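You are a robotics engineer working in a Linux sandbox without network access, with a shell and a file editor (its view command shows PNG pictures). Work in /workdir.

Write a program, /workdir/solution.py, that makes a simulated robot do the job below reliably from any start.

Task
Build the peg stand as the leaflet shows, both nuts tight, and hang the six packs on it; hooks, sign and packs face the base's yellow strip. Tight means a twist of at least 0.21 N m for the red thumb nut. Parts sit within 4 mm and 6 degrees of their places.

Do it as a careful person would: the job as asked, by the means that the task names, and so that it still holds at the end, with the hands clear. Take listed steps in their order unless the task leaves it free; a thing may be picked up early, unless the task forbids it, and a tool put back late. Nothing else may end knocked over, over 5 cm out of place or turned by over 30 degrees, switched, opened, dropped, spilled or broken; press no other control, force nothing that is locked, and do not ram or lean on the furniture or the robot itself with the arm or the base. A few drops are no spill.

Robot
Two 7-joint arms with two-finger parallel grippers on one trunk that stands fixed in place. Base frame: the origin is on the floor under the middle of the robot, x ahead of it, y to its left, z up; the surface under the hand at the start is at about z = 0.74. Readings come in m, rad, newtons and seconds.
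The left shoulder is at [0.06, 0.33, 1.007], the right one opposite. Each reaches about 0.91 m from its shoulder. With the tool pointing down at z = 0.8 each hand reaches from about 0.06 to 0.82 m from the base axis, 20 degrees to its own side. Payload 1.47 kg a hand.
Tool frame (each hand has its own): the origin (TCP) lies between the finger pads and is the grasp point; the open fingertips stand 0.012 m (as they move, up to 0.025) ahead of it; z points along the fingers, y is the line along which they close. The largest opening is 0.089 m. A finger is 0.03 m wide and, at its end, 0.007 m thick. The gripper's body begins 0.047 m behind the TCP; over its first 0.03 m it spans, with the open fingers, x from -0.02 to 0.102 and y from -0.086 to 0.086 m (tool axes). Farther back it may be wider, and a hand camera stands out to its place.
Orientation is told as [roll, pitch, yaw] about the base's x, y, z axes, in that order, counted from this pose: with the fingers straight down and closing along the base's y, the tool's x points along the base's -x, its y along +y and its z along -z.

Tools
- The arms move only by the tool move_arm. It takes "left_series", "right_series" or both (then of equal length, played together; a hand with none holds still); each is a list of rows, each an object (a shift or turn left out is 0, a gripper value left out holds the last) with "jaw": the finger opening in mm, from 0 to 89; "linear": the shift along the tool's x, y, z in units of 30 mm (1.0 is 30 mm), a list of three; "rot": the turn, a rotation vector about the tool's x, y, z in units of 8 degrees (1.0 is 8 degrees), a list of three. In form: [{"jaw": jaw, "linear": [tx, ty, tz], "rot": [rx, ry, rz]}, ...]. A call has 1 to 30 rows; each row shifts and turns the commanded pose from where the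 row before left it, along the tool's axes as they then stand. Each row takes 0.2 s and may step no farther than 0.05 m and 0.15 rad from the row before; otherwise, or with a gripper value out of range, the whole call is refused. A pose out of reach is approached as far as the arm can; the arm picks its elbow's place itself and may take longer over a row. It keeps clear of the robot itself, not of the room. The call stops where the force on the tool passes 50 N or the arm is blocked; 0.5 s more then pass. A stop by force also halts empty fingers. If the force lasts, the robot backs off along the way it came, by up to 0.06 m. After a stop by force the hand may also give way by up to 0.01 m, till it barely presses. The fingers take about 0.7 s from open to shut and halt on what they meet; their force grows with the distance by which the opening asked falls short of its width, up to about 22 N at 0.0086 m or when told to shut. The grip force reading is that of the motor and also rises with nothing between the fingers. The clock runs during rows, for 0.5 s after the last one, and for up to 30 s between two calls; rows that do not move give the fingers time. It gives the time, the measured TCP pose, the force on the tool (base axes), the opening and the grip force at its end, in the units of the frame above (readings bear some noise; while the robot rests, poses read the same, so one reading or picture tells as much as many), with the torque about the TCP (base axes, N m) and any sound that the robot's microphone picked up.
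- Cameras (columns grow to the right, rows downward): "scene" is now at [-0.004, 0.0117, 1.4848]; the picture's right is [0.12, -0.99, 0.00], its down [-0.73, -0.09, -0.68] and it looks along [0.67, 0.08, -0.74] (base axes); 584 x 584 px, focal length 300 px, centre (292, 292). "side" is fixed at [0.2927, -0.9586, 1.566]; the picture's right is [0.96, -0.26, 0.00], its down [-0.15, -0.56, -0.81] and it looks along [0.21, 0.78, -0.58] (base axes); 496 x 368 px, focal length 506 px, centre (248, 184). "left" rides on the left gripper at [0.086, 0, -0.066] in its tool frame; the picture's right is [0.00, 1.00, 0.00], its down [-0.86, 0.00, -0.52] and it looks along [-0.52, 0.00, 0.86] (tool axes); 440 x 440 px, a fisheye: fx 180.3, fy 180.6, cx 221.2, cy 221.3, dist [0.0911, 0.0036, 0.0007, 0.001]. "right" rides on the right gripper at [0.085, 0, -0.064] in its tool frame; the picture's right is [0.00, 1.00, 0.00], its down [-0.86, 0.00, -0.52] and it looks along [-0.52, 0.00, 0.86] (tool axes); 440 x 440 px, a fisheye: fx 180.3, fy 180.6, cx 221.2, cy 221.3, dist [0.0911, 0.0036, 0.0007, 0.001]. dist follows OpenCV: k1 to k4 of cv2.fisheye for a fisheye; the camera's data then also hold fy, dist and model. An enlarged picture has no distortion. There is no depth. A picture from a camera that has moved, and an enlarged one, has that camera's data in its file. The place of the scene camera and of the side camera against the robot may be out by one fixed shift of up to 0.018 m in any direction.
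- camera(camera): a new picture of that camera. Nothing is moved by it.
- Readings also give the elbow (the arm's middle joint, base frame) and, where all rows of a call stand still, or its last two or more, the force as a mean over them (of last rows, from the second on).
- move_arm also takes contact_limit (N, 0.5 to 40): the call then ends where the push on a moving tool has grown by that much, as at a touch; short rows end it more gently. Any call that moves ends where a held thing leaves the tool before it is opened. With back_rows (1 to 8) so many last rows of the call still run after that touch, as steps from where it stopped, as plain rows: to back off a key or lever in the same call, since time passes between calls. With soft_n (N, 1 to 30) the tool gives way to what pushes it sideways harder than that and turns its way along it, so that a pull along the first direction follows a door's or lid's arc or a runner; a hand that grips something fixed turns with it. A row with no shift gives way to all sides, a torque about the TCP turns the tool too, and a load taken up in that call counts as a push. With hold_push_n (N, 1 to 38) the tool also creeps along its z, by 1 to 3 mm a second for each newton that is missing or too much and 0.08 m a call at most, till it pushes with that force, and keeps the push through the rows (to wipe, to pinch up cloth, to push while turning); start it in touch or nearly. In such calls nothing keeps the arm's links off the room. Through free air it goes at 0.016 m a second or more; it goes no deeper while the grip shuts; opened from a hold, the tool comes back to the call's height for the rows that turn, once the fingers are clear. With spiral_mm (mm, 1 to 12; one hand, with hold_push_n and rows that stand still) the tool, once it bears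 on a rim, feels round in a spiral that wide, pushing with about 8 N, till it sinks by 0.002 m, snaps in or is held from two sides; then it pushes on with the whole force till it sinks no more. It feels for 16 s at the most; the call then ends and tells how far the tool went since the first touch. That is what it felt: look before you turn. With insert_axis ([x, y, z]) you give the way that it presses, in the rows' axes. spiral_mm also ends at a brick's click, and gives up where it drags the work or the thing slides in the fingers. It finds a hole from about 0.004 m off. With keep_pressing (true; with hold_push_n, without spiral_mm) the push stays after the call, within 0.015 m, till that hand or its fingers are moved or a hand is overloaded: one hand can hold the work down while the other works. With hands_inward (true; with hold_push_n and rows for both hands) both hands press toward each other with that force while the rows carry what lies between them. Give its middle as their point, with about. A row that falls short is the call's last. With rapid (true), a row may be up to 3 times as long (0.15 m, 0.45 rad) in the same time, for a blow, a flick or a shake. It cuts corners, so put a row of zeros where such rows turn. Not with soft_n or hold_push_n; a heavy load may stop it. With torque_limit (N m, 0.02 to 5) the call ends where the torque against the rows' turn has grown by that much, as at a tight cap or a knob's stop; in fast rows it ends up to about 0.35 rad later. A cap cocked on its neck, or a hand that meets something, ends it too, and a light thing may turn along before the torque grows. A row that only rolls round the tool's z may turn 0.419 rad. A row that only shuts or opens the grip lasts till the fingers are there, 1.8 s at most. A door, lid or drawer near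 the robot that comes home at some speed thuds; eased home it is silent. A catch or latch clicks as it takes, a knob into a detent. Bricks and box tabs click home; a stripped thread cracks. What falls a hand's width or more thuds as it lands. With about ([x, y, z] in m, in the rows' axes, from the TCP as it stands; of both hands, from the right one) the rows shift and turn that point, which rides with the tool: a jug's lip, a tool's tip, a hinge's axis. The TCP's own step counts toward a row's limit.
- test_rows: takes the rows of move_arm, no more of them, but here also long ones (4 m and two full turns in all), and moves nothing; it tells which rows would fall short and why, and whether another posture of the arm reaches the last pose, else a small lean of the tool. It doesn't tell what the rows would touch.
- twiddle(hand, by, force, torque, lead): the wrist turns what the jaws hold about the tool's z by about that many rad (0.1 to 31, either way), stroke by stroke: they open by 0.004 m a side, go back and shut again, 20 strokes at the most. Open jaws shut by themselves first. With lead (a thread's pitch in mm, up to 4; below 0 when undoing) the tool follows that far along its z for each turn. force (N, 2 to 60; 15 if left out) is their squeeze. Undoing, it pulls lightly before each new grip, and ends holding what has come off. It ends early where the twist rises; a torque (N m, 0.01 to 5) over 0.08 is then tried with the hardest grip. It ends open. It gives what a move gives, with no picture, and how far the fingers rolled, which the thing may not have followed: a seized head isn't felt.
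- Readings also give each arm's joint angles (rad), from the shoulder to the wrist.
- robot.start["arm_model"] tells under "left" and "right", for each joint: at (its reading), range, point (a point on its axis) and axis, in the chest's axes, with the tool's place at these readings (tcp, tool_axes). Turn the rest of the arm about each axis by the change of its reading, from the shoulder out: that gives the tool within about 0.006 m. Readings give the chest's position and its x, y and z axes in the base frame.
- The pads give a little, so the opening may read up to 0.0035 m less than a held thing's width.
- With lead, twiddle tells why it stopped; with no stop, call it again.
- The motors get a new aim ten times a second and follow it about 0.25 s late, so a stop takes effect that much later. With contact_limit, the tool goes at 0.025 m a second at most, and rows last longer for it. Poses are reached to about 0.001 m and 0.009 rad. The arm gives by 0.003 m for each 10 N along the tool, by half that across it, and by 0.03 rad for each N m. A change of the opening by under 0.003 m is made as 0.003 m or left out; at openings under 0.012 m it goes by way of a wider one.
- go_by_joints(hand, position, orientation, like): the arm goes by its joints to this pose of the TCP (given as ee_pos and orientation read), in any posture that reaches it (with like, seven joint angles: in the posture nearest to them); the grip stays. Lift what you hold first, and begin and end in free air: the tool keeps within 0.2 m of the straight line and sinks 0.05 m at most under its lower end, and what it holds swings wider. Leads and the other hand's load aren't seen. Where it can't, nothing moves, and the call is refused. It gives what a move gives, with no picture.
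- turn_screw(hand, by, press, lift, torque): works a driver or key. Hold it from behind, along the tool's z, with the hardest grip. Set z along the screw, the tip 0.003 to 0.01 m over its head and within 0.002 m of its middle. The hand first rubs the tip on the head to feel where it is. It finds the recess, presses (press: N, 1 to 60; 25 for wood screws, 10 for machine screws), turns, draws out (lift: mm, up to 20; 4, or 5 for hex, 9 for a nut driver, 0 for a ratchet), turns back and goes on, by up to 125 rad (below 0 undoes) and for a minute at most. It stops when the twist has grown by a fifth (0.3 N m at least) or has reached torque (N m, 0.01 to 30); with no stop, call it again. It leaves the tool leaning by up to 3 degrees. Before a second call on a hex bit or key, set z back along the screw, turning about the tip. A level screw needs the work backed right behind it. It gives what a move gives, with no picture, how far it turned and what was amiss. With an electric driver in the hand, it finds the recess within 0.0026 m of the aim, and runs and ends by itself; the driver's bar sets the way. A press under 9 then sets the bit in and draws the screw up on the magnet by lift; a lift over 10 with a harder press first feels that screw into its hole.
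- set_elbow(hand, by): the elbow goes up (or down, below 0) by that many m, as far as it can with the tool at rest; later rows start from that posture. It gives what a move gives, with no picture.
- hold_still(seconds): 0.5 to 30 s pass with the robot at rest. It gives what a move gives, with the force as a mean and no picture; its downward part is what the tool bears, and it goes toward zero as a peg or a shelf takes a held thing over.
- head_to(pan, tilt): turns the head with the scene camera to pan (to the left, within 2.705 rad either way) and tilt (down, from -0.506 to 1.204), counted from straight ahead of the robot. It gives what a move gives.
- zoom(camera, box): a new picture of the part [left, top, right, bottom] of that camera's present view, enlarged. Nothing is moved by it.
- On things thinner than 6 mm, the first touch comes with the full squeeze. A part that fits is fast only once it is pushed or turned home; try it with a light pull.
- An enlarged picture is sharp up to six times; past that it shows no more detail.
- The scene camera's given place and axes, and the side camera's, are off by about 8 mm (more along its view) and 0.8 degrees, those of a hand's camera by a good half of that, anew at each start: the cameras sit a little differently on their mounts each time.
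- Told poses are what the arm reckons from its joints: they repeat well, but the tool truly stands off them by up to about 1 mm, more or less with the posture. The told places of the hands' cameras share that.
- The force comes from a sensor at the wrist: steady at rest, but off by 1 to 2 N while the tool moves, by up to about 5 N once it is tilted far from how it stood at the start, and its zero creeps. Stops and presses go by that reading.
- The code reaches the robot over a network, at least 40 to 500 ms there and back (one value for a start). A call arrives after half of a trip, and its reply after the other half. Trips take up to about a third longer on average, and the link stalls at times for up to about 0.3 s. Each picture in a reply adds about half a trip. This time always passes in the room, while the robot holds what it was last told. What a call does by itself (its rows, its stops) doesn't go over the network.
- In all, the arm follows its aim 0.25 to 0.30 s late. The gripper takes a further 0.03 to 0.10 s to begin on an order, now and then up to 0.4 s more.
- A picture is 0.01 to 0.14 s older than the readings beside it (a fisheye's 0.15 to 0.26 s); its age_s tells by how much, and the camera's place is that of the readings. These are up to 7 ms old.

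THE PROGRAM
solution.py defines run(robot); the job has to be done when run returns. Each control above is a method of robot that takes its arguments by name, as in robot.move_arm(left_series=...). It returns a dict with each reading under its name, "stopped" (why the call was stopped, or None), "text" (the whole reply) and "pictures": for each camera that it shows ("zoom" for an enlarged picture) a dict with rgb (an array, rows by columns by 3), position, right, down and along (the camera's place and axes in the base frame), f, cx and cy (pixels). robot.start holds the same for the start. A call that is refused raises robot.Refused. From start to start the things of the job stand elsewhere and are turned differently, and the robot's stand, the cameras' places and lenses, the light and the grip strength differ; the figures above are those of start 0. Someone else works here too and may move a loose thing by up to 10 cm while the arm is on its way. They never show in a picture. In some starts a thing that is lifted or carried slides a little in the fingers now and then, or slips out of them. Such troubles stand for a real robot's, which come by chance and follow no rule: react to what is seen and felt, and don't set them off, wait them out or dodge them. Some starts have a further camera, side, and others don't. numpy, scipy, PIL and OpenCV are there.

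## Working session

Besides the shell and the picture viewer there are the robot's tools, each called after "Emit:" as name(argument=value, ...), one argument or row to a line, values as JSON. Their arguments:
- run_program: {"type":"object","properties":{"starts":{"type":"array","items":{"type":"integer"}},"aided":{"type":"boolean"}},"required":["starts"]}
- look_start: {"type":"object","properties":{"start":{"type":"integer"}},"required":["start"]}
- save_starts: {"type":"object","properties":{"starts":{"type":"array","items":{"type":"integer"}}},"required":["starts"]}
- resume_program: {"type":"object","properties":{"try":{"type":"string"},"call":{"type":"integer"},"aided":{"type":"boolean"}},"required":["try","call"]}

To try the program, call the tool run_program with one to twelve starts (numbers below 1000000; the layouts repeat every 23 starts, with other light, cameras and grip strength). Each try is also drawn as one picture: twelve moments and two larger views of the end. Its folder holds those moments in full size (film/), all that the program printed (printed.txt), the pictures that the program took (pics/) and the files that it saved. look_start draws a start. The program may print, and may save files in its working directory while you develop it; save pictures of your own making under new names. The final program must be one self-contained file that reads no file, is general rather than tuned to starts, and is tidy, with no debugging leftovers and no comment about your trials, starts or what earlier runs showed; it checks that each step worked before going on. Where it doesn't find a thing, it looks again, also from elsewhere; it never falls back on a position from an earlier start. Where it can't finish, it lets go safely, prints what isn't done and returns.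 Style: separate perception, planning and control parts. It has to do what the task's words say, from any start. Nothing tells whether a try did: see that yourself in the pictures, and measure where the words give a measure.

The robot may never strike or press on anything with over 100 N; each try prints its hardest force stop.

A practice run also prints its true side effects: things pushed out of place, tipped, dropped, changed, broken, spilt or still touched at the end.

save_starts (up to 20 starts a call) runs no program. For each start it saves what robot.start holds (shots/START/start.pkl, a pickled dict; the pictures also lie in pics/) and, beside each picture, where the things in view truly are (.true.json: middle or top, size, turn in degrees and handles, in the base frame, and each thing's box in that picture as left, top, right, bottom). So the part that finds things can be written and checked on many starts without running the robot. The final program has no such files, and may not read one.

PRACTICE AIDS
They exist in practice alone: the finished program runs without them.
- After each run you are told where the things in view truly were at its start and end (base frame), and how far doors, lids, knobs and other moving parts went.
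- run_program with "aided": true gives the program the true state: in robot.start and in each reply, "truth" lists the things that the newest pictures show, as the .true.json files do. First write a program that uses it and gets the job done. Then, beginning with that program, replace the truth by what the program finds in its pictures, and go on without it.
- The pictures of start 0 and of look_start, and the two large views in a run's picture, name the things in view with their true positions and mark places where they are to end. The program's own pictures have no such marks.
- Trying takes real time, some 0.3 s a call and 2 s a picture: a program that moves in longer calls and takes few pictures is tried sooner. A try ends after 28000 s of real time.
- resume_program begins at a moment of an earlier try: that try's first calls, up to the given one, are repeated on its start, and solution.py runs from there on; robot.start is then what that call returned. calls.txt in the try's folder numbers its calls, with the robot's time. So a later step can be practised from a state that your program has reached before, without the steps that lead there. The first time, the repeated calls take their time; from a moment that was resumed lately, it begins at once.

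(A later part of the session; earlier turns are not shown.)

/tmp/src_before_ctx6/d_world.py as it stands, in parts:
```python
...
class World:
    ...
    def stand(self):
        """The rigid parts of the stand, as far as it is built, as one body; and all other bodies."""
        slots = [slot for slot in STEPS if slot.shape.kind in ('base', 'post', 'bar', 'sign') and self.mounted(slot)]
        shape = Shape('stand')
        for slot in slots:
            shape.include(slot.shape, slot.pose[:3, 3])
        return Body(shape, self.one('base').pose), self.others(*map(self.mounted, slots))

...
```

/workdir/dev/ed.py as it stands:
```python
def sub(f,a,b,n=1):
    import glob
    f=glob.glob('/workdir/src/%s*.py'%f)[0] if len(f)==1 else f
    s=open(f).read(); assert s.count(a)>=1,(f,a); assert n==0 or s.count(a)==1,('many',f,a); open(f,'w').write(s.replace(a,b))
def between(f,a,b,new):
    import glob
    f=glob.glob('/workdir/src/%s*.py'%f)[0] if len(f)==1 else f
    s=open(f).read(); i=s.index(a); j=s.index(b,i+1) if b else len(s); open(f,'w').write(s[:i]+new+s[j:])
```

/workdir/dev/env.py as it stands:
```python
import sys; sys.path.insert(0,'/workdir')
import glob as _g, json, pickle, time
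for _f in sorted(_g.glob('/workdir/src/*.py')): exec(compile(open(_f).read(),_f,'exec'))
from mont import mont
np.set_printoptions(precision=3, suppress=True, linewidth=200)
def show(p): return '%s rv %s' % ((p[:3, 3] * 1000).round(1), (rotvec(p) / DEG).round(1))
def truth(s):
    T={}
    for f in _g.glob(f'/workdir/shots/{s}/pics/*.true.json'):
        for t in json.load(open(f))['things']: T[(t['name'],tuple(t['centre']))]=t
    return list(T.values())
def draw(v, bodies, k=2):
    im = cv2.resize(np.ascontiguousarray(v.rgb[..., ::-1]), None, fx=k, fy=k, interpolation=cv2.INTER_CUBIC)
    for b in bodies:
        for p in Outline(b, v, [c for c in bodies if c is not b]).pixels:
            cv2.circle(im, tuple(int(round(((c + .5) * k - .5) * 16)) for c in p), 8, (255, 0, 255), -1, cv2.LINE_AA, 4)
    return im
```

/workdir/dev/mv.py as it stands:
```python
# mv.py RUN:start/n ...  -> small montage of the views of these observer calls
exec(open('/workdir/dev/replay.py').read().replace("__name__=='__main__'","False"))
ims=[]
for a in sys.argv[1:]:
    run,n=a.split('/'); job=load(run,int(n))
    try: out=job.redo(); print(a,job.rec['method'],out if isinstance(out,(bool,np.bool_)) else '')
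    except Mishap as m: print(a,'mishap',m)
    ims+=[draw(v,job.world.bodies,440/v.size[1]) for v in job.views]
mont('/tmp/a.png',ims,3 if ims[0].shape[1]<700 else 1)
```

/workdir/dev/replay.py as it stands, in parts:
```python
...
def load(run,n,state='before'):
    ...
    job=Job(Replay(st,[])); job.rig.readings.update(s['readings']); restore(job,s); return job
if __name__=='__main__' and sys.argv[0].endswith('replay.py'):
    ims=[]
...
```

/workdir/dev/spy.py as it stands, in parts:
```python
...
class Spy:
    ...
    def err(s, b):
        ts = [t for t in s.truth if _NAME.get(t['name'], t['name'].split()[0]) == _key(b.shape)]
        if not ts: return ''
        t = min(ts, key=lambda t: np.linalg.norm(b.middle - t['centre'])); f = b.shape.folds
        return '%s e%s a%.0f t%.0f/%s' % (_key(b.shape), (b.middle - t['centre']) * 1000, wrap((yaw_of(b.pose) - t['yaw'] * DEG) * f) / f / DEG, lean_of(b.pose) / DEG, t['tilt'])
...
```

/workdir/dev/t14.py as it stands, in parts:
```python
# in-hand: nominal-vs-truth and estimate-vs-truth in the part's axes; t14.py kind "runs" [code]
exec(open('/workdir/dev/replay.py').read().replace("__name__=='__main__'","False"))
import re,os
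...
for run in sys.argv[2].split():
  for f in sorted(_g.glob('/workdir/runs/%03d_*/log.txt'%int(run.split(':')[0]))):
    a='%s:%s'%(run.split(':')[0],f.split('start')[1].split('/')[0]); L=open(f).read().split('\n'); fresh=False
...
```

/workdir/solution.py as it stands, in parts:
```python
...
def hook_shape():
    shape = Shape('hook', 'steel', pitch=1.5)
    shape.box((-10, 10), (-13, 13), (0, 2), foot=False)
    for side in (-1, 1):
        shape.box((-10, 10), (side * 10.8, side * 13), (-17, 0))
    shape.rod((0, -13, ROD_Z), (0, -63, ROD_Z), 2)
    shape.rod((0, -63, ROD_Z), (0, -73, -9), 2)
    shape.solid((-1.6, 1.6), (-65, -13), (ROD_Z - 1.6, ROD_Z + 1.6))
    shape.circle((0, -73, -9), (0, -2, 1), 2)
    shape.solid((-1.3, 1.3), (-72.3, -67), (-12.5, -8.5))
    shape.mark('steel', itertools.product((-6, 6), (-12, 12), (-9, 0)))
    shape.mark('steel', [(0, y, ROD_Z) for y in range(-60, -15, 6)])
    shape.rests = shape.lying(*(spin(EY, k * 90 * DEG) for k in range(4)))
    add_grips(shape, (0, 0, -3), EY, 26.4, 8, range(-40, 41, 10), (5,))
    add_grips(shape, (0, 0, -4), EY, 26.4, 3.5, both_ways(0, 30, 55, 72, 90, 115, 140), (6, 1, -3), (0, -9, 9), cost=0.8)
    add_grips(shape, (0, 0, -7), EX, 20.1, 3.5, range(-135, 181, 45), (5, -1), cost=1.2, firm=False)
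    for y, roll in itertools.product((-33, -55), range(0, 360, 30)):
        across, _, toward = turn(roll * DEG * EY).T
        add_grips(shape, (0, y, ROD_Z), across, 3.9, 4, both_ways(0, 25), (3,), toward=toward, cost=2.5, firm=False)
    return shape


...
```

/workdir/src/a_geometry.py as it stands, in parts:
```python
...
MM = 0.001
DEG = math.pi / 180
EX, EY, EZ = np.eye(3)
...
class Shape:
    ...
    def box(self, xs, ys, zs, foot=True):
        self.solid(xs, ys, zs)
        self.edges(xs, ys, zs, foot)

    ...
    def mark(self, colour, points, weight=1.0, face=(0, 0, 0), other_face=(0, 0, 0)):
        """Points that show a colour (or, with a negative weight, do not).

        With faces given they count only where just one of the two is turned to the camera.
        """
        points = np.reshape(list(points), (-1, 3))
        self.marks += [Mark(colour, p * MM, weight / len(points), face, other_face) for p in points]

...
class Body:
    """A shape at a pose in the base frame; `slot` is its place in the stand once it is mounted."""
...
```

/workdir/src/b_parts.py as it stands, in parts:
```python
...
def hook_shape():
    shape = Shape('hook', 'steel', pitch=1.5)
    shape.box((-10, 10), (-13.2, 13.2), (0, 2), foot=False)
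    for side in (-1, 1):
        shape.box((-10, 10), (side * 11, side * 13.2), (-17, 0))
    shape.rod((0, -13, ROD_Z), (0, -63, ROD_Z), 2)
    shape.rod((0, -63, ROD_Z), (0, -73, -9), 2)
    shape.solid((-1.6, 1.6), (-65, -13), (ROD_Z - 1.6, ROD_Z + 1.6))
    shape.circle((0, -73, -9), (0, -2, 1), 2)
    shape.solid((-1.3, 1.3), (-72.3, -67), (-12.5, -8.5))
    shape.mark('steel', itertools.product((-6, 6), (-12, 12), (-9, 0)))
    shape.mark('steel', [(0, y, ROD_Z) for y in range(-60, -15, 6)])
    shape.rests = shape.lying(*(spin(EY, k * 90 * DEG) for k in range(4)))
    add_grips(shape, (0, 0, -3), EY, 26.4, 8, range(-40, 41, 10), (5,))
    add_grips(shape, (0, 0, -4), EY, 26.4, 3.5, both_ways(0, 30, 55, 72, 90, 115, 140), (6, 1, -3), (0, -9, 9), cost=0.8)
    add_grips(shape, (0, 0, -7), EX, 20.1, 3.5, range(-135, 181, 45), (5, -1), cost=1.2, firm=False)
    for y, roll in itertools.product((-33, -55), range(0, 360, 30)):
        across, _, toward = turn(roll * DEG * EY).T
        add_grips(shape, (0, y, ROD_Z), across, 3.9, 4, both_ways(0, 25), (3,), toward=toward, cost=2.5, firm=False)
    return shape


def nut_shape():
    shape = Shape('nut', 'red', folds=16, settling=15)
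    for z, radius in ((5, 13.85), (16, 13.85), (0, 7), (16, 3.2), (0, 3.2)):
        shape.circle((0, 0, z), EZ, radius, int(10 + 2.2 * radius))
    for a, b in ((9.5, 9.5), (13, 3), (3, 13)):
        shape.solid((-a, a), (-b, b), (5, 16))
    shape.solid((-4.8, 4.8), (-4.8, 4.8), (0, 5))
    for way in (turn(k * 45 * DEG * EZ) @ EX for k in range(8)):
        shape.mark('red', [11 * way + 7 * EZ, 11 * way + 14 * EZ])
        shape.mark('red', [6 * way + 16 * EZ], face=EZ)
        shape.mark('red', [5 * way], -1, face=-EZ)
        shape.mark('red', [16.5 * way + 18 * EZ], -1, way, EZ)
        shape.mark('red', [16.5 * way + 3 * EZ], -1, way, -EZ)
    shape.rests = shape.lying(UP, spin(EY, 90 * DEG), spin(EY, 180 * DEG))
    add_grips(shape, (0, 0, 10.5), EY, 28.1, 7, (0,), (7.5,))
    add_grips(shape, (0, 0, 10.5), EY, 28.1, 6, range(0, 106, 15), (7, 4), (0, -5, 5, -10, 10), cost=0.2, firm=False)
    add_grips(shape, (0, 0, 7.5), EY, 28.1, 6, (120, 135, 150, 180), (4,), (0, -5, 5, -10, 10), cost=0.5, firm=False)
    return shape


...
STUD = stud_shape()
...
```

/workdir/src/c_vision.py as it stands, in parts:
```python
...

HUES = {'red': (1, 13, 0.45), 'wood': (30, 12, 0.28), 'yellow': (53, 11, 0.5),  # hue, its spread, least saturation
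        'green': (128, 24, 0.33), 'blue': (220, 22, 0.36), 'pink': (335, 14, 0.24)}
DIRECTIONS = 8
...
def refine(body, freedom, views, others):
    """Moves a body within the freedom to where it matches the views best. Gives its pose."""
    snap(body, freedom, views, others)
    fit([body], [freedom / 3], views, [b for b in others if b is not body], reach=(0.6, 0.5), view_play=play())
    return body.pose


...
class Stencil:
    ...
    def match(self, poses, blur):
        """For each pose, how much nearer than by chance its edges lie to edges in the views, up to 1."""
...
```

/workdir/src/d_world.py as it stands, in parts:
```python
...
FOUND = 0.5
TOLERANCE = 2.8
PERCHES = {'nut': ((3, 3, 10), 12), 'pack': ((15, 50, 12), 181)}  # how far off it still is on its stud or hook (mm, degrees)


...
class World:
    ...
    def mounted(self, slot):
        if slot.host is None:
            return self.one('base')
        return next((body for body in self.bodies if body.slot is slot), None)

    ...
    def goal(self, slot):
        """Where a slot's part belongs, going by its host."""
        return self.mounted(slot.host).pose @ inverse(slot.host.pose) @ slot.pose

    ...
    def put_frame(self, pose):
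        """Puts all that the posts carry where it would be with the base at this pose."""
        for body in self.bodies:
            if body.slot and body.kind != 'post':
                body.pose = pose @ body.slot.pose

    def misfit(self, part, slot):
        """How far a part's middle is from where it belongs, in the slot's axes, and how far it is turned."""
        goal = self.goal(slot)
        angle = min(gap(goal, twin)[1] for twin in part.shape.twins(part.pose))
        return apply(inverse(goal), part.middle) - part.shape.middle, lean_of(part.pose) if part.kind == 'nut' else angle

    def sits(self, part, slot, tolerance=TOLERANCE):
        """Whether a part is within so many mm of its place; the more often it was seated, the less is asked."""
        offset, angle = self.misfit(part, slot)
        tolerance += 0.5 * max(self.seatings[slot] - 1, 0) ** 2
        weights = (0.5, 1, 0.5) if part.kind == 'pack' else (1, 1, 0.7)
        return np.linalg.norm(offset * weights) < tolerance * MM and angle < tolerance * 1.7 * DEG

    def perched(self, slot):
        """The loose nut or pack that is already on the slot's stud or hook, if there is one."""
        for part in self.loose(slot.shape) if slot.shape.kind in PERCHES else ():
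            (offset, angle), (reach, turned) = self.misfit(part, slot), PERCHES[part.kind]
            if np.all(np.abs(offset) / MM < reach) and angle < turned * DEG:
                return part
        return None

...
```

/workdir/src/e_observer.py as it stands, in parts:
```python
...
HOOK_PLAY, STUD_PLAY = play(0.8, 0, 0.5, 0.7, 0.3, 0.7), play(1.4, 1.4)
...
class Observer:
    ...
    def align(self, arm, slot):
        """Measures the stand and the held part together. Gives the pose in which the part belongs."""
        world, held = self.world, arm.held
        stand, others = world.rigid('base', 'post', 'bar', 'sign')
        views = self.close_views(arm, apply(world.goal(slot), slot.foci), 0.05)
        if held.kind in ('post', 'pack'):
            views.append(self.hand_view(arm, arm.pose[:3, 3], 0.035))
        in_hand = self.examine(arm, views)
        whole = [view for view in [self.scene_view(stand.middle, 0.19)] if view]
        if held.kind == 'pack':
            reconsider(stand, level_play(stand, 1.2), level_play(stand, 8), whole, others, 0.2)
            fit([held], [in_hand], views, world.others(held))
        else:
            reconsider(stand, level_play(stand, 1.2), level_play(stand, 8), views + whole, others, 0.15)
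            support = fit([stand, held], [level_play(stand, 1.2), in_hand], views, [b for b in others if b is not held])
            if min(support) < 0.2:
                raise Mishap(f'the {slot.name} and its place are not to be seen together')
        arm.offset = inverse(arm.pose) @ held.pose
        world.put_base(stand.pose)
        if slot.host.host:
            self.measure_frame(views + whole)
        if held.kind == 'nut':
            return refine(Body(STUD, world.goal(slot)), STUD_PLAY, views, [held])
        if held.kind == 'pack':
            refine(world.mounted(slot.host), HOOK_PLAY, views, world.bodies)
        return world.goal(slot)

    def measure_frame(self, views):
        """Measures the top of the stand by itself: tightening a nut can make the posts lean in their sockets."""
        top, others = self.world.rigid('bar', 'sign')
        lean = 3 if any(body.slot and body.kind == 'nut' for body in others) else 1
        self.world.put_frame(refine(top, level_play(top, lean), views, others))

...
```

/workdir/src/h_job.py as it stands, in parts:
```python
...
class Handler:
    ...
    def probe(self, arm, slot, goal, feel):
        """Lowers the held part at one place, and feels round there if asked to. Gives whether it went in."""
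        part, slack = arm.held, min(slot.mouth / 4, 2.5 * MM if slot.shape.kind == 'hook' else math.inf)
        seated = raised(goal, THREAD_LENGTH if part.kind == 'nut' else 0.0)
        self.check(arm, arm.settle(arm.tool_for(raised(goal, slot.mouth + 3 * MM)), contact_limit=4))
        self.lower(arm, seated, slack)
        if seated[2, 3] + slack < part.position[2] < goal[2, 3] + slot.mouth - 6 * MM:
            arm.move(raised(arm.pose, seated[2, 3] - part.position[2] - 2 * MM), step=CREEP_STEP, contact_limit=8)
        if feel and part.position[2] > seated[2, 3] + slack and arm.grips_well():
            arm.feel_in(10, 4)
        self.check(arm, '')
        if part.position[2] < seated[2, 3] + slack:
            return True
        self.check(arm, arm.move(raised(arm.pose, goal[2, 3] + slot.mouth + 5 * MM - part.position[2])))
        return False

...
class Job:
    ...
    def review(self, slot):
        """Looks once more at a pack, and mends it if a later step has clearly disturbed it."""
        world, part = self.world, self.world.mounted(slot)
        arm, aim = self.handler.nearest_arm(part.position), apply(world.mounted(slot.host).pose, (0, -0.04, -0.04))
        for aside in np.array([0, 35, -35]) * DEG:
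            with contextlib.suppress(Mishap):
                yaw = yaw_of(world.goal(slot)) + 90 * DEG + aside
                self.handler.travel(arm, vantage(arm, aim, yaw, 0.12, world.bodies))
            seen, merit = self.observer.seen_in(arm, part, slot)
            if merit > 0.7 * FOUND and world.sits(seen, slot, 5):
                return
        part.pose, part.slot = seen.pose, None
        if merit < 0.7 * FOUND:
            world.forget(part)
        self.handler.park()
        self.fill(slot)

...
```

View /tmp/a.png

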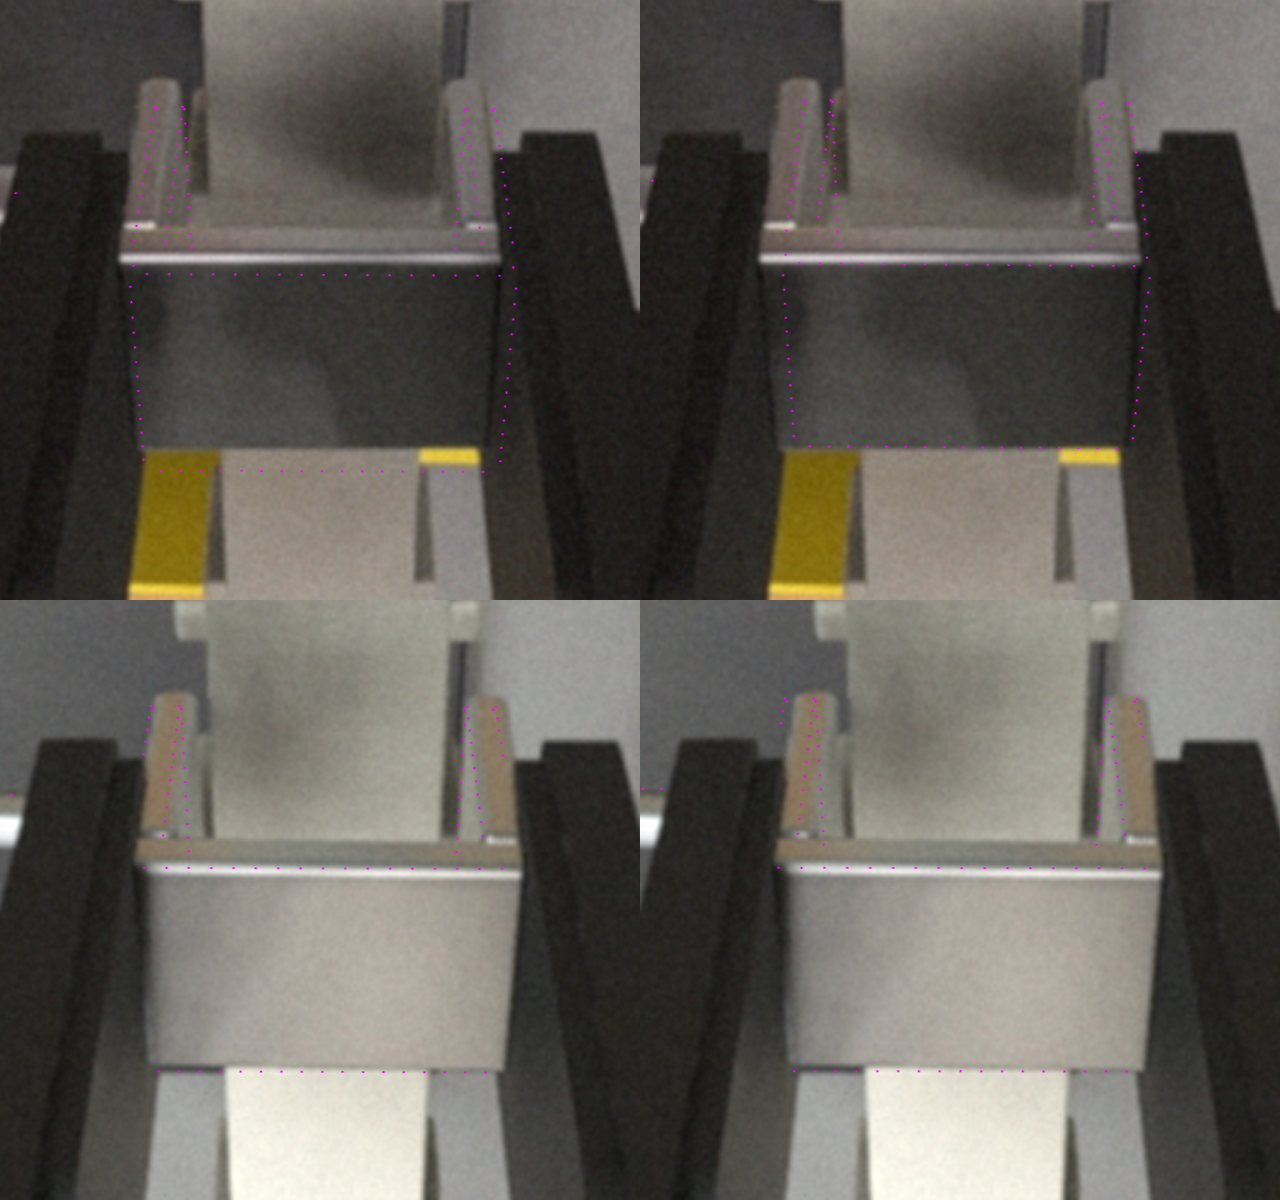

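```bash
cd /workdir; python3 - <<'E'
exec(open('dev/ed.py').read())
sub('b',"""    shape.box((-10, 10), (-13.2, 13.2), (0, 2), foot=False)
    for side in (-1, 1):
        shape.box((-10, 10), (side * 11, side * 13.2), (-17, 0))""","""    shape.box((-10, 10), (-13, 13), (0, 2), foot=False)
    for side in (-1, 1):
        shape.box((-10, 10), (side * 10.8, side * 13), (-17, 0))""")
E
(Q=2.2 python3 dev/t14.py hook "25 26 27" "IN_HAND['hook']=((0.4,0.3),(2,3))" > /tmp/o1.txt &); Q=2.2 python3 dev/t14.py hook "25 26 27" "IN_HAND['hook']=((0.8,0.3),(1.2,3))" > /tmp/o2.txt; sleep 13; cat /tmp/o1.txt /tmp/o2.txt; cat runs/027*/log.txt | grep seen_in | grep -v "green e\|pink e\|blue e\|hook e" | sed 's/  */ /g' | cut -d' ' -f5- | sort -k2,2
```

```text
25:300 0266 hook for the pin nominal [ 1.3  0.4 -0.7] est [ 1.3  0.5 -0.7] host [-1.4  0.3 -0. ] rel [ 2.7  0.2 -0.7] tilt 0
25:300 0294 hook for the blu nominal [ 1.   0.1 -0.8] est [ 0.9  0.1 -0.6] host [-1.4  0.5 -0. ] rel [ 2.3 -0.4 -0.6] tilt 0
25:307 0209 hook for the gre nominal [ 1.7  0.7 -0.4] est [-0.2  0.9  2.5] host [ 0.7  0.  -0. ] rel [-0.9  0.9  2.5] tilt 0
26:335 0295 hook for the gre nominal [ 1.7  0.4 -0.7] est [ 1.6  0.4 -0.7] host [-1.  -0.6 -0. ] rel [ 2.5  0.9 -0.7] tilt 0
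26:335 0355 hook for the blu nominal [ 1.7  0.6 -2. ] est [ 1.8  0.6 -2. ] host [-0.9 -0.7 -0. ] rel [ 2.7  1.3 -2. ] tilt 0
27:346 0244 hook for the gre nominal [ 2.4  0.1 -0.1] est [ 1.9 -0.  -0.2] host [-0.4 -1.2 -0. ] rel [ 2.3  1.1 -0.2] tilt 0
27:346 0271 hook for the pin nominal [1.8 1.  0.4] est [ 4.5  1.1 -4.1] host [-0.7 -0.8 -0. ] rel [ 5.2  1.9 -4.1] tilt 0
27:346 0357 hook for the pin nominal [0.5 0.3 4.5] est [1.2 0.3 4.3] host [-1.5 -1.3 -0. ] rel [2.7 1.6 4.3] tilt 0
27:364 0213 hook for the pin nominal [ 1.8  0.6 -0.6] est [ 1.7  0.6 -0.6] host [ 1.5 -1.8 -0. ] rel [ 0.2  2.4 -0.6] tilt 10
27:366 0427 hook for the blu nominal [ 3.3  0.6 -0.3] est [ 3.4  0.6 -0.3] host [-0.2 -0.4 -0. ] rel [ 3.6  1.  -0.3] tilt 30
61 mean [ 0.7  0.7 -0.1  0.5  0.7  0.3  0.6  0.5  0.3] 
rms [1.3 0.8 1.  1.1 0.9 1.2 1.3 0.9 1.2] 
max [3.3 2.5 4.5 4.5 2.8 4.3 5.2 2.4 4.3]
25:300 0266 hook for the pin nominal [ 1.3  0.4 -0.7] est [ 1.1  0.4 -0.3] host [-1.5  0.3 -0. ] rel [ 2.6  0.1 -0.3] tilt 0
25:307 0209 hook for the gre nominal [ 1.7  0.7 -0.4] est [ 2.6  0.7 -0.3] host [ 0.  -0.2 -0. ] rel [ 2.6  1.  -0.3] tilt 0
25:309 0212 hook for the pin nominal [ 2.   1.1 -0.5] est [ 2.7  1.1 -0.5] host [ 0.2  0.2 -0. ] rel [ 2.5  0.9 -0.5] tilt 20
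26:335 0355 hook for the blu nominal [ 1.7  0.6 -2. ] est [ 1.8  0.6 -2. ] host [-0.9 -0.7 -0. ] rel [ 2.7  1.3 -2. ] tilt 0
27:346 0244 hook for the gre nominal [ 2.4  0.1 -0.1] est [ 2.1 -0.4 -1.2] host [-0.7 -1.4 -0. ] rel [ 2.8  0.9 -1.2] tilt 0
27:346 0271 hook for the pin nominal [1.8 1.  0.4] est [ 3.2  0.4 -2.7] host [-0.6 -0.4 -0. ] rel [ 3.8  0.9 -2.7] tilt 0
27:346 0357 hook for the pin nominal [0.5 0.3 4.5] est [1.8 0.3 4.2] host [-1.7 -1.3 -0. ] rel [3.5 1.7 4.2] tilt 0
27:364 0213 hook for the pin nominal [ 1.8  0.6 -0.6] est [ 1.5  0.6 -0.6] host [ 1.4 -1.7 -0. ] rel [ 0.1  2.3 -0.6] tilt 10
27:366 0223 hook for the gre nominal [ 2.1  0.5 -0.2] est [ 2.2  0.5 -0.4] host [-0.3  1.1 -0. ] rel [ 2.5 -0.6 -0.4] tilt 0
27:366 0427 hook for the blu nominal [ 3.3  0.6 -0.3] est [ 3.4  0.6 -0.5] host [-0.2 -0.4 -0. ] rel [ 3.7  1.  -0.5] tilt 30
61 mean [ 0.7  0.7 -0.1  0.7  0.7  0.1  0.7  0.5  0.1] 
rms [1.3 0.8 1.  1.2 0.9 1.  1.4 0.9 1. ] 
max [3.3 2.5 4.5 3.4 2.5 4.2 3.8 2.3 4.2]
cross bar m0.60 off[1.1 0.4 0.5]/0 sits bar e[-0.5 -0.7 0.5] a-0 t0/0
cross bar m0.62 off[ 0. -0.3 1.3]/0 sits bar e[-0.4 0. 1.3] a-0 t0/0
cross bar m0.62 off[-0.1 1.5 0.5]/0 sits bar e[0.4 0. 0.5] a-0 t0/0
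cross bar m0.63 off[ 0.1 0.9 -0.1]/0 sits bar e[ 0.9 -1. -0.1] a1 t0/0
cross bar m0.65 off[-0.3 1. -0.3]/0 sits bar e[ 0.4 0.9 -0.3] a-1 t0/0
cross bar m0.66 off[-0.5 -0.2 0.2]/0 sits bar e[ 1.7 -1.3 0.2] a-0 t0/0
sign m0.70 off[ 0.9 -1.5 0.5]/1 sits sign e[-0.4 -1. 1. ] a0 t0/0
sign m0.71 off[ 0.3 -0.2 0.1]/0 sits sign e[ 0. -0.1 0.6] a-0 t0/0
sign m0.72 off[ 0.4 -0.4 0.6]/0 sits sign e[ 0.2 -0.1 1.1] a1 t0/0
sign m0.72 off[ 1.3 -0.3 0.9]/0 sits sign e[-0.6 0.4 1.4] a-0 t0/0
sign m0.72 off[-0.2 0.1 0. ]/0 sits sign e[0.3 0.5 0.5] a-1 t0/0
sign m0.80 off[-0.8 -0.4 -0.1]/0 sits sign e[ 1.6 -0.8 0.4] a0 t0/0
left nut m0.46 off[-1.1 0.5 -0.3]/0 sits nut e[-0. 0.9 -0.3] a0 t0/0
left nut m0.49 off[ 0.3 0.5 -0.5]/0 sits nut e[ 0.3 0.5 -0.5] a-4 t0/0
left nut m0.72 off[-1.1 -2.1 1.5]/0 sits nut e[-0.3 0.3 1.5] a3 t0/0
left nut m0.74 off[ 0.5 -1. 0.5]/0 sits nut e[0.5 0.6 0.5] a-3 t0/0
left nut m0.93 off[ 0. -1.7 0.7]/0 sits nut e[ 1.8 -1. 0.7] a-8 t0/0
left nut m0.93 off[ 1. -0.1 1.4]/0 sits nut e[-0. 0.5 1.4] a-9 t0/0
right nut m0.49 off[ 1.7 -1.3 0.5]/0 sits nut e[ 0.9 -0.9 0.5] a7 t0/0
right nut m0.63 off[-1. 0.4 0.7]/0 sits nut e[1.6 0.8 0.7] a-8 t0/0
right nut m0.64 off[ 0.2 -0.5 -0.2]/0 sits nut e[-0.3 -0.6 -0.2] a-5 t0/0
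right nut m0.65 off[ 0.1 -0.7 0.5]/0 sits nut e[ 0.4 -0.2 0.5] a11 t0/0
right nut m0.65 off[ 0.2 -1. 0.6]/0 sits nut e[ 0. -0.8 0.6] a2 t0/0
right nut m0.91 off[ 0.5 -1.5 0.2]/0 sits nut e[-0.5 -0.2 0.2] a9 t0/0
left post m0.63 off[-0.2 0.5 0.9]/2 sits post e[ 0.7 -0.4 1.4] a2 t0/0
left post m0.79 off[-0. -0.1 1.2]/2 sits post e[0.6 0.4 1.7] a1 t0/0
left post m0.84 off[-0.9 -1.2 0.2]/0 sits post e[-1.8 -0.2 0.7] a1 t0/0
left post m0.84 off[-1. 1. 0.7]/1 sits post e[1.4 0.7 1.2] a0 t0/0
left post m0.86 off[-0.6 0.1 0.2]/1 sits post e[-0.5 0.2 0.7] a1 t0/0
left post m0.90 off[-0.3 -0.4 0.8]/1 sits post e[-0.7 0.3 1.3] a-1 t0/0
right post m0.64 off[-0.1 -0.3 1.1]/1 sits post e[-1.1 0.2 0.6] a-0 t0/0
right post m0.65 off[-0.3 -1.4 0.1]/1 sits post e[ 1.8 -0.5 0.6] a1 t0/0
right post m0.72 off[-0.2 0.6 -0.5]/1 sits post e[ 0.1 0. -0. ] a-2 t0/0
right post m0.75 off[-1.1 -2.9 -1.3]/1 OFF post e[-1. 0.5 -0.8] a-1 t0/0
right post m0.76 off[-0.7 -1.4 0.2]/0 sits post e[-1.8 0.7 0.7] a-0 t0/0
right post m0.79 off[0.5 1.2 0.9]/1 sits post e[-0.5 -0.2 1.4] a-1 t0/0
right post m0.83 off[-0.3 -2.6 1.3]/1 sits post e[-0.1 0.5 1.8] a-1 t0/0
```

```bash
cd /workdir; grep "seen_in.*nut m0.4" runs/027*/log.txt | cut -c1-70; python3 dev/mv.py $(grep "seen_in.*nut m0.4" runs/027*/log.txt | sed 's/runs.027_start\([0-9]*\).log.txt: o0*\([0-9]*\).*/27:\1\/\2/')
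```

```text
runs/027_start346/log.txt: o0615 seen_in 0.1s right nut m0.49 off[ 1.7
runs/027_start364/log.txt: o0316 seen_in 0.1s left nut m0.46 off[-1.1 
runs/027_start367/log.txt: o0398 seen_in 0.1s left nut m0.49 off[ 0.3 
27:346/615 seen_in 
27:364/316 seen_in 
27:367/398 seen_in 
```

View /tmp/a.png

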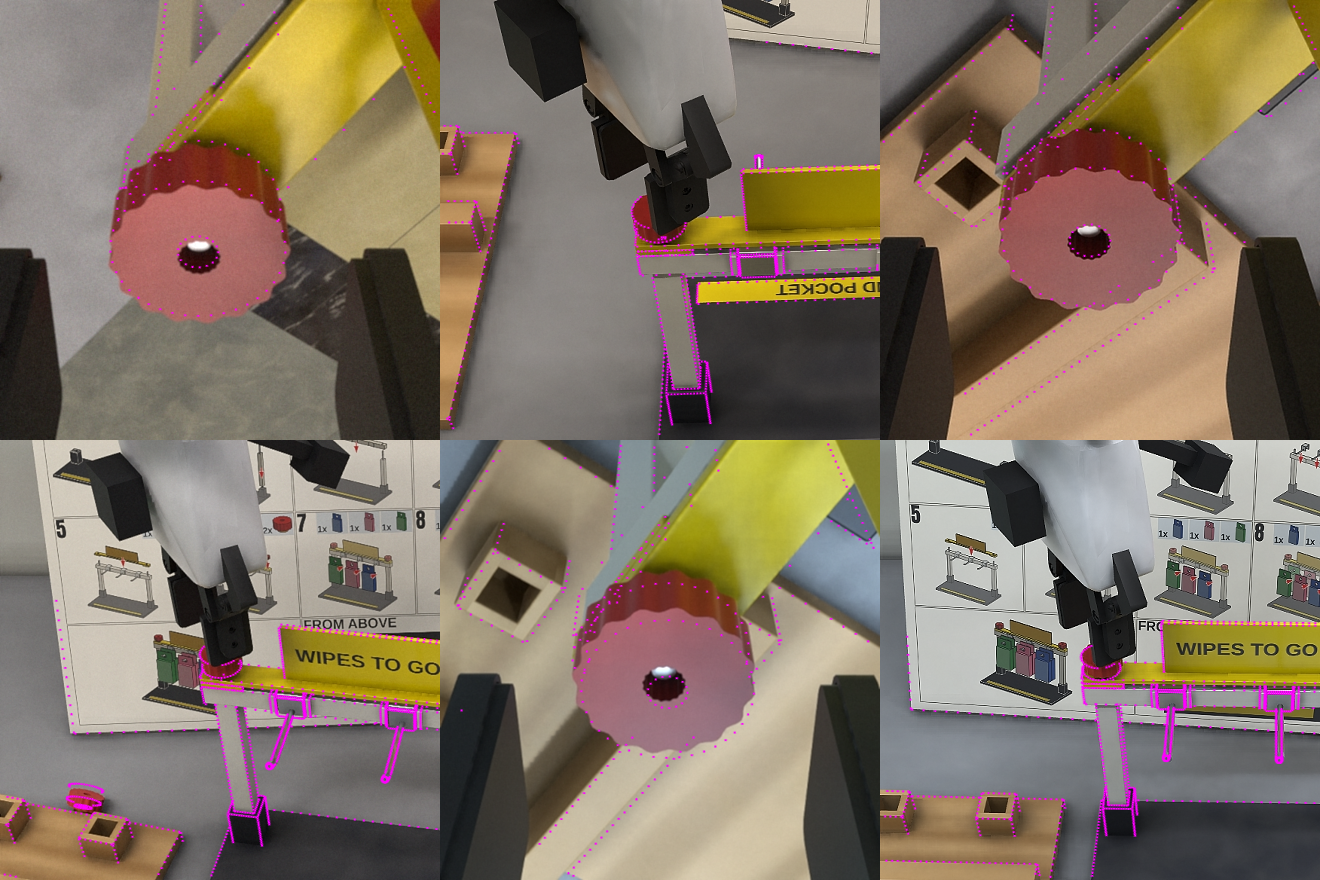

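```bash
cd /workdir; python3 - <<'E'
exec(open('dev/ed.py').read())
sub('c',"""HUES = {'red': (1, 13, 0.45), 'wood': (30, 12, 0.28), 'yellow': (53, 11, 0.5),  # hue, its spread, least saturation
        'green': (128, 24, 0.33), 'blue': (220, 22, 0.36), 'pink': (335, 14, 0.24)}""",
"""# Hue, its spread and the least saturation. Rosy is red that may have a glare on it.
HUES = {'red': (1, 13, 0.45), 'rosy': (350, 26, 0.24), 'wood': (30, 12, 0.28), 'yellow': (53, 11, 0.5),
        'green': (128, 24, 0.33), 'blue': (220, 22, 0.36), 'pink': (335, 14, 0.24)}""")
sub('b',"""        shape.mark('red', [11 * way + 7 * EZ, 11 * way + 14 * EZ])
        shape.mark('red', [6 * way + 16 * EZ], face=EZ)""","""        shape.mark('red', [11 * way + 7 * EZ])
        shape.mark('rosy', [11 * way + 14 * EZ])
        shape.mark('rosy', [6 * way + 16 * EZ], face=EZ)""")
sub('d',"""TOLERANCE = 2.8
PERCHES = {'nut': ((3, 3, 10), 12), 'pack': ((15, 50, 12), 181)}  # how far off it still is on its stud or hook (mm, degrees)
""","""# How far off a part may be measured (mm, degrees) when it sits in its place, and when it is on its stud or hook at all.
SEATS = collections.defaultdict(lambda: ((4, 4, 4), 5), hook=((5, 5, 5), 8), pack=((5.6, 2.8, 5.6), 5))
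PERCHES = {'nut': ((4, 4, 10), 12), 'pack': ((15, 50, 12), 181)}
""")
between('d',"    def sits(self","    def perched(self",'''    def sits(self, part, slot, leniency=1.0):
        """Whether a part is in its place; the more often it was seated, the less is asked."""
        (offset, angle), (reach, turned) = self.misfit(part, slot), SEATS[part.kind]
        leniency += 0.18 * max(self.seatings[slot] - 1, 0) ** 2
        return np.linalg.norm(offset / MM / reach) < leniency and angle < leniency * turned * DEG

''')
sub('h',"world.sits(seen, slot, 5)","world.sits(seen, slot, 1.8)")
sub('h',"""        part, slack = arm.held, min(slot.mouth / 4, 2.5 * MM if slot.shape.kind == 'hook' else math.inf)""","""        part, slack = arm.held, slot.mouth / 4""")
sub('e',"""        if slot.host.host:
            self.measure_frame(views + whole)
        if held.kind == 'nut':
            return refine(Body(STUD, world.goal(slot)), STUD_PLAY, views, [held])
        if held.kind == 'pack':
            refine(world.mounted(slot.host), HOOK_PLAY, views, world.bodies)
        return world.goal(slot)""","""        if held.kind == 'pack':
            world.put_frame(stand.pose)
            refine(world.mounted(slot.host), HOOK_PLAY, views, world.bodies)
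        elif slot.host.host:
            self.measure_frame(views + whole)
        if held.kind == 'nut':
            return refine(Body(STUD, world.goal(slot)), STUD_PLAY, views, [held])
        return world.goal(slot)""")
E
grep -n "TOLERANCE\|\.sits(" src/*.py dev/spy.py
cat > dev/t15.py <<'E'
# replay seen_in / inspect; t15.py method regex "runs"
exec(open('/workdir/dev/replay.py').read().replace("__name__=='__main__'","False"))
import re,os
if len(sys.argv)>4: exec(sys.argv[4])
_loc=locate
def locate(*a,**k):
    global LAST; LAST=_loc(*a,**k); return LAST
for run in sys.argv[3].split():
  for f in sorted(_g.glob('/workdir/runs/%03d_*/log.txt'%int(run))):
    a='%s:%s'%(run,f.split('start')[1].split('/')[0])
    for l in open(f):
        m=re.match(r' o(\d+) %s .*(%s) e'%(sys.argv[1],sys.argv[2]),l)
        if not m: continue
        job=load(a,int(m.group(1)))
        try: job.redo()
        except Mishap: pass
        print(a,m.group(1),'m%.2f'%LAST[1],job.spy.err(LAST[0]),'| was',re.sub(' +',' ',l[l.index('s ',14)+2:].strip())[:80])
E
python3 dev/t15.py seen_in nut 27; python3 dev/t15.py inspect nut "26 27"
```

```text
src/h_job.py:153:        if self.world.sits(part, slot):
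src/h_job.py:373:            if part.kind != 'nut' and world.sits(part, slot):
src/h_job.py:426:            if merit > 0.7 * FOUND and world.sits(seen, slot, 1.8):
dev/spy.py:81:                if name == 'seen_in' and out != 'MISHAP': o, a = job.world.misfit(out[0], args[2]); bs = [out[0]]; out = '%s m%.2f off%s/%.0f %s' % (args[2].name[:10], out[1], o * 1000, a / DEG, 'sits' if job.world.sits(out[0], args[2]) else 'OFF')
27:346 0513 m0.93 nut e[ 1.8 -1.   0.7] a-8 t0/0 | was left nut m0.93 off[ 0. -1.7 0.7]/0 sits nut e[ 1.8 -1. 0.7] a-8 t0/0
27:346 0615 m0.81 nut e[ 0.9 -0.9  0.5] a7 t0/0 | was right nut m0.49 off[ 1.7 -1.3 0.5]/0 sits nut e[ 0.9 -0.9 0.5] a7 t0/0
27:360 0524 m0.92 nut e[-0.   0.5  1.4] a-9 t0/0 | was left nut m0.93 off[ 1. -0.1 1.4]/0 sits nut e[-0. 0.5 1.4] a-9 t0/0
27:360 0592 m0.92 nut e[-0.6 -0.1  0.2] a6 t0/0 | was right nut m0.91 off[ 0.5 -1.5 0.2]/0 sits nut e[-0.5 -0.2 0.2] a9 t0/0
27:364 0316 m0.81 nut e[ 0.1  0.9 -0.3] a-2 t0/0 | was left nut m0.46 off[-1.1 0.5 -0.3]/0 sits nut e[-0. 0.9 -0.3] a0 t0/0
27:364 0392 m0.87 nut e[-0.  -0.6  0.6] a1 t0/0 | was right nut m0.65 off[ 0.2 -1. 0.6]/0 sits nut e[ 0. -0.8 0.6] a2 t0/0
27:365 0318 m0.90 nut e[-0.6  0.3  1.4] a0 t0/0 | was left nut m0.72 off[-1.1 -2.1 1.5]/0 sits nut e[-0.3 0.3 1.5] a3 t0/0
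27:365 0383 m0.87 nut e[-0.3 -0.6 -0.2] a-5 t0/0 | was right nut m0.64 off[ 0.2 -0.5 -0.2]/0 sits nut e[-0.3 -0.6 -0.2] a-5 t0/0
27:366 0510 m0.87 nut e[0.5 0.6 0.5] a-3 t0/0 | was left nut m0.74 off[ 0.5 -1. 0.5]/0 sits nut e[0.5 0.6 0.5] a-3 t0/0
27:366 0576 m0.89 nut e[ 0.4 -0.2  0.5] a11 t0/0 | was right nut m0.65 off[ 0.1 -0.7 0.5]/0 sits nut e[ 0.4 -0.2 0.5] a11 t0/0
27:367 0398 m0.78 nut e[ 0.3  0.5 -0.5] a-4 t0/0 | was left nut m0.49 off[ 0.3 0.5 -0.5]/0 sits nut e[ 0.3 0.5 -0.5] a-4 t0/0
27:367 0507 m0.86 nut e[1.6 0.8 0.7] a-8 t0/0 | was right nut m0.63 off[-1. 0.4 0.7]/0 sits nut e[1.6 0.8 0.7] a-8 t0/0
26:329 0295 m0.93 nut e[ 0.1 -1.4 -0.8] a-9 t0/0 | was nut e[ 0.1 -1.4 -0.8] a-9 t0/0
26:329 0326 m0.88 nut e[ 0.8  0.4 -0.5] a-4 t0/0 | was nut e[ 0.8 0.4 -0.5] a-4 t0/0
26:329 0362 m0.92 nut e[-2.9  2.   0.4] a6 t0/0 | was nut e[-2.9 2. 0.4] a6 t0/0
26:331 0276 m0.87 nut e[-0.5  0.2  0.1] a-4 t0/0 | was nut e[-0.5 0.2 0.1] a-4 t0/0
26:331 0307 m0.77 nut e[-0.4 -0.3 -0.2] a-5 t93/90 | was nut e[-0.4 -0.3 -0.2] a-5 t93/90
26:331 0338 m0.78 nut e[-0.2  0.1  0.5] a-1 t93/90 | was nut e[-0.2 0.1 0.5] a-1 t93/90
26:331 0373 m0.95 nut e[-1.9  0.3  0.8] a-2 t88/90 | was nut e[-1.9 0.3 0.8] a-2 t88/90
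26:331 0409 m0.90 nut e[-0.2 -1.8 -0.6] a10 t0/0 | was nut e[-0.2 -1.8 -0.6] a10 t0/0
26:332 0300 m0.02 nut e[ -8.2 -77.   -0.4] a-3 t0/0 | was MISHAP nut e[-14. -69. -0.2] a4 t0/0
26:332 0338 m0.84 nut e[ 0.4  1.8 -0. ] a-10 t0/0 | was nut e[ 0.4 1.8 -0. ] a-10 t0/0
26:332 0367 m0.78 nut e[-1.1 -0.2  0.7] a-2 t180/180 | was nut e[-1.1 -0.2 0.7] a-2 t180/180
26:332 0439 m0.91 nut e[ 0.8  3.2 -1. ] a7 t86/90 | was nut e[ 0.8 3.2 -1. ] a7 t86/90
26:332 0476 m0.91 nut e[0.2 2.1 0.2] a-2 t0/0 | was nut e[0.2 2.1 0.2] a-3 t0/0
26:333 0320 m0.95 nut e[0.2 0.4 0.5] a-2 t0/0 | was nut e[0.2 0.4 0.5] a-2 t0/0
26:333 0349 m0.95 nut e[ 0.8 -0.3  1.5] a9 t27/25 | was nut e[ 0.8 -0.3 1.5] a9 t27/25
26:333 0385 m0.91 nut e[0.2 0.7 0.3] a1 t0/0 | was nut e[0. 0.6 0.1] a0 t0/0
26:334 0333 m0.93 nut e[0.2 2.8 1.1] a-0 t0/0 | was nut e[0.2 2.8 1.1] a-0 t0/0
26:334 0368 m0.95 nut e[1.8 0.3 1.3] a2 t0/0 | was nut e[1.8 0.3 1.3] a2 t0/0
26:334 0398 m0.95 nut e[-0.6  1.5  0.1] a0 t90/90 | was nut e[-0.7 1.4 0.5] a0 t90/90
26:334 0436 m0.85 nut e[0.4 1.3 0.8] a11 t0/0 | was nut e[0.4 1.3 0.8] a4 t0/0
26:335 0405 m0.95 nut e[ 0.6 -0.8  1.4] a2 t0/0 | was nut e[ 0.6 -0.8 1.4] a2 t0/0
26:335 0437 m0.99 nut e[-0.9 -0.1  1.3] a5 t0/0 | was nut e[-0.9 -0.1 1.3] a5 t0/0
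27:346 0492 m0.96 nut e[ 1.1 -1.6  0.9] a4 t0/0 | was nut e[ 0.8 -1.5 0.8] a2 t0/0
27:346 0522 m0.91 nut e[ 0.6 -0.3  0.2] a-11 t0/0 | was nut e[ 0.6 -0.3 0.2] a-11 t0/0
27:346 0555 m0.81 nut e[0.9 0.3 0.3] a-7 t180/180 | was nut e[0.9 0.3 0.3] a-7 t180/180
27:346 0591 m0.94 nut e[ 1.4 -0.4  0.1] a-1 t0/0 | was nut e[ 1.4 -0.4 0.1] a-1 t0/0
27:360 0465 m0.96 nut e[-0.3 -0.3  1.8] a-10 t0/0 | was nut e[-0.3 -0.3 1.8] a-10 t0/0
27:360 0502 m0.94 nut e[-0.5  0.3  0.7] a-3 t0/0 | was nut e[-0.5 0.3 0.7] a-3 t0/0
27:360 0533 m0.92 nut e[-0.1 -0.4  1.1] a11 t25/26 | was nut e[-0.1 -0.4 1.1] a11 t25/26
27:360 0569 m0.96 nut e[-0.8  0.6  0.9] a-4 t0/0 | was nut e[-0.8 0.6 0.9] a-4 t0/0
27:364 0293 m0.91 nut e[-1.3  0.9 -0.7] a7 t0/0 | was nut e[-1.3 1.2 -0.8] a5 t0/0
27:364 0325 m0.89 nut e[ 1.  -0.5  3.4] a-0 t45/37 | was nut e[ 1. -0.5 3.4] a-0 t45/37
27:364 0333 m0.89 nut e[ 1.1 -0.5  3.2] a-8 t43/37 | was nut e[ 1.1 -0.5 3.2] a-8 t43/37
27:364 0367 m0.86 nut e[ 0.  -0.7  0.3] a11 t0/0 | was nut e[ 0. -0.7 0.3] a11 t0/0
27:365 0295 m0.96 nut e[-0.7  0.6  0.2] a4 t0/0 | was nut e[-0.7 0.6 0.2] a4 t0/0
27:365 0327 m0.92 nut e[-1.2 -0.2 -0.3] a2 t0/0 | was nut e[-1.2 -0.2 -0.3] a2 t0/0
27:365 0362 m0.92 nut e[-0.1 -0.1  0.6] a3 t0/0 | was nut e[-0.1 -0.1 0.6] a3 t0/0
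27:366 0477 m0.88 nut e[ 0.9  3.4 -1.7] a-2 t0/0 | was nut e[ 0.9 3.4 -1.7] a-2 t0/0
27:366 0519 m0.97 nut e[0.7 0.4 2.4] a-1 t0/0 | was nut e[0.7 0.3 2.1] a-7 t0/0
27:366 0554 m0.98 nut e[-0.2 -0.8  0.7] a2 t0/0 | was nut e[-0.2 -0.8 0.7] a2 t0/0
27:367 0378 m0.96 nut e[ 0.4 -1.1  1.2] a5 t0/0 | was nut e[ 0.4 -1.1 1.2] a5 t0/0
27:367 0407 m0.97 nut e[0.1 0.4 0.2] a1 t89/90 | was nut e[0.1 0.4 0.2] a1 t89/90
27:367 0441 m0.00 nut e[-81.   42.    0.8] a-2 t0/0 | was MISHAP nut e[-81. 42. 0.8] a-2 t0/0
27:367 0482 m0.96 nut e[-0.3  0.3  0.5] a-9 t0/0 | was nut e[-0.3 0.3 0.5] a-9 t0/0
```

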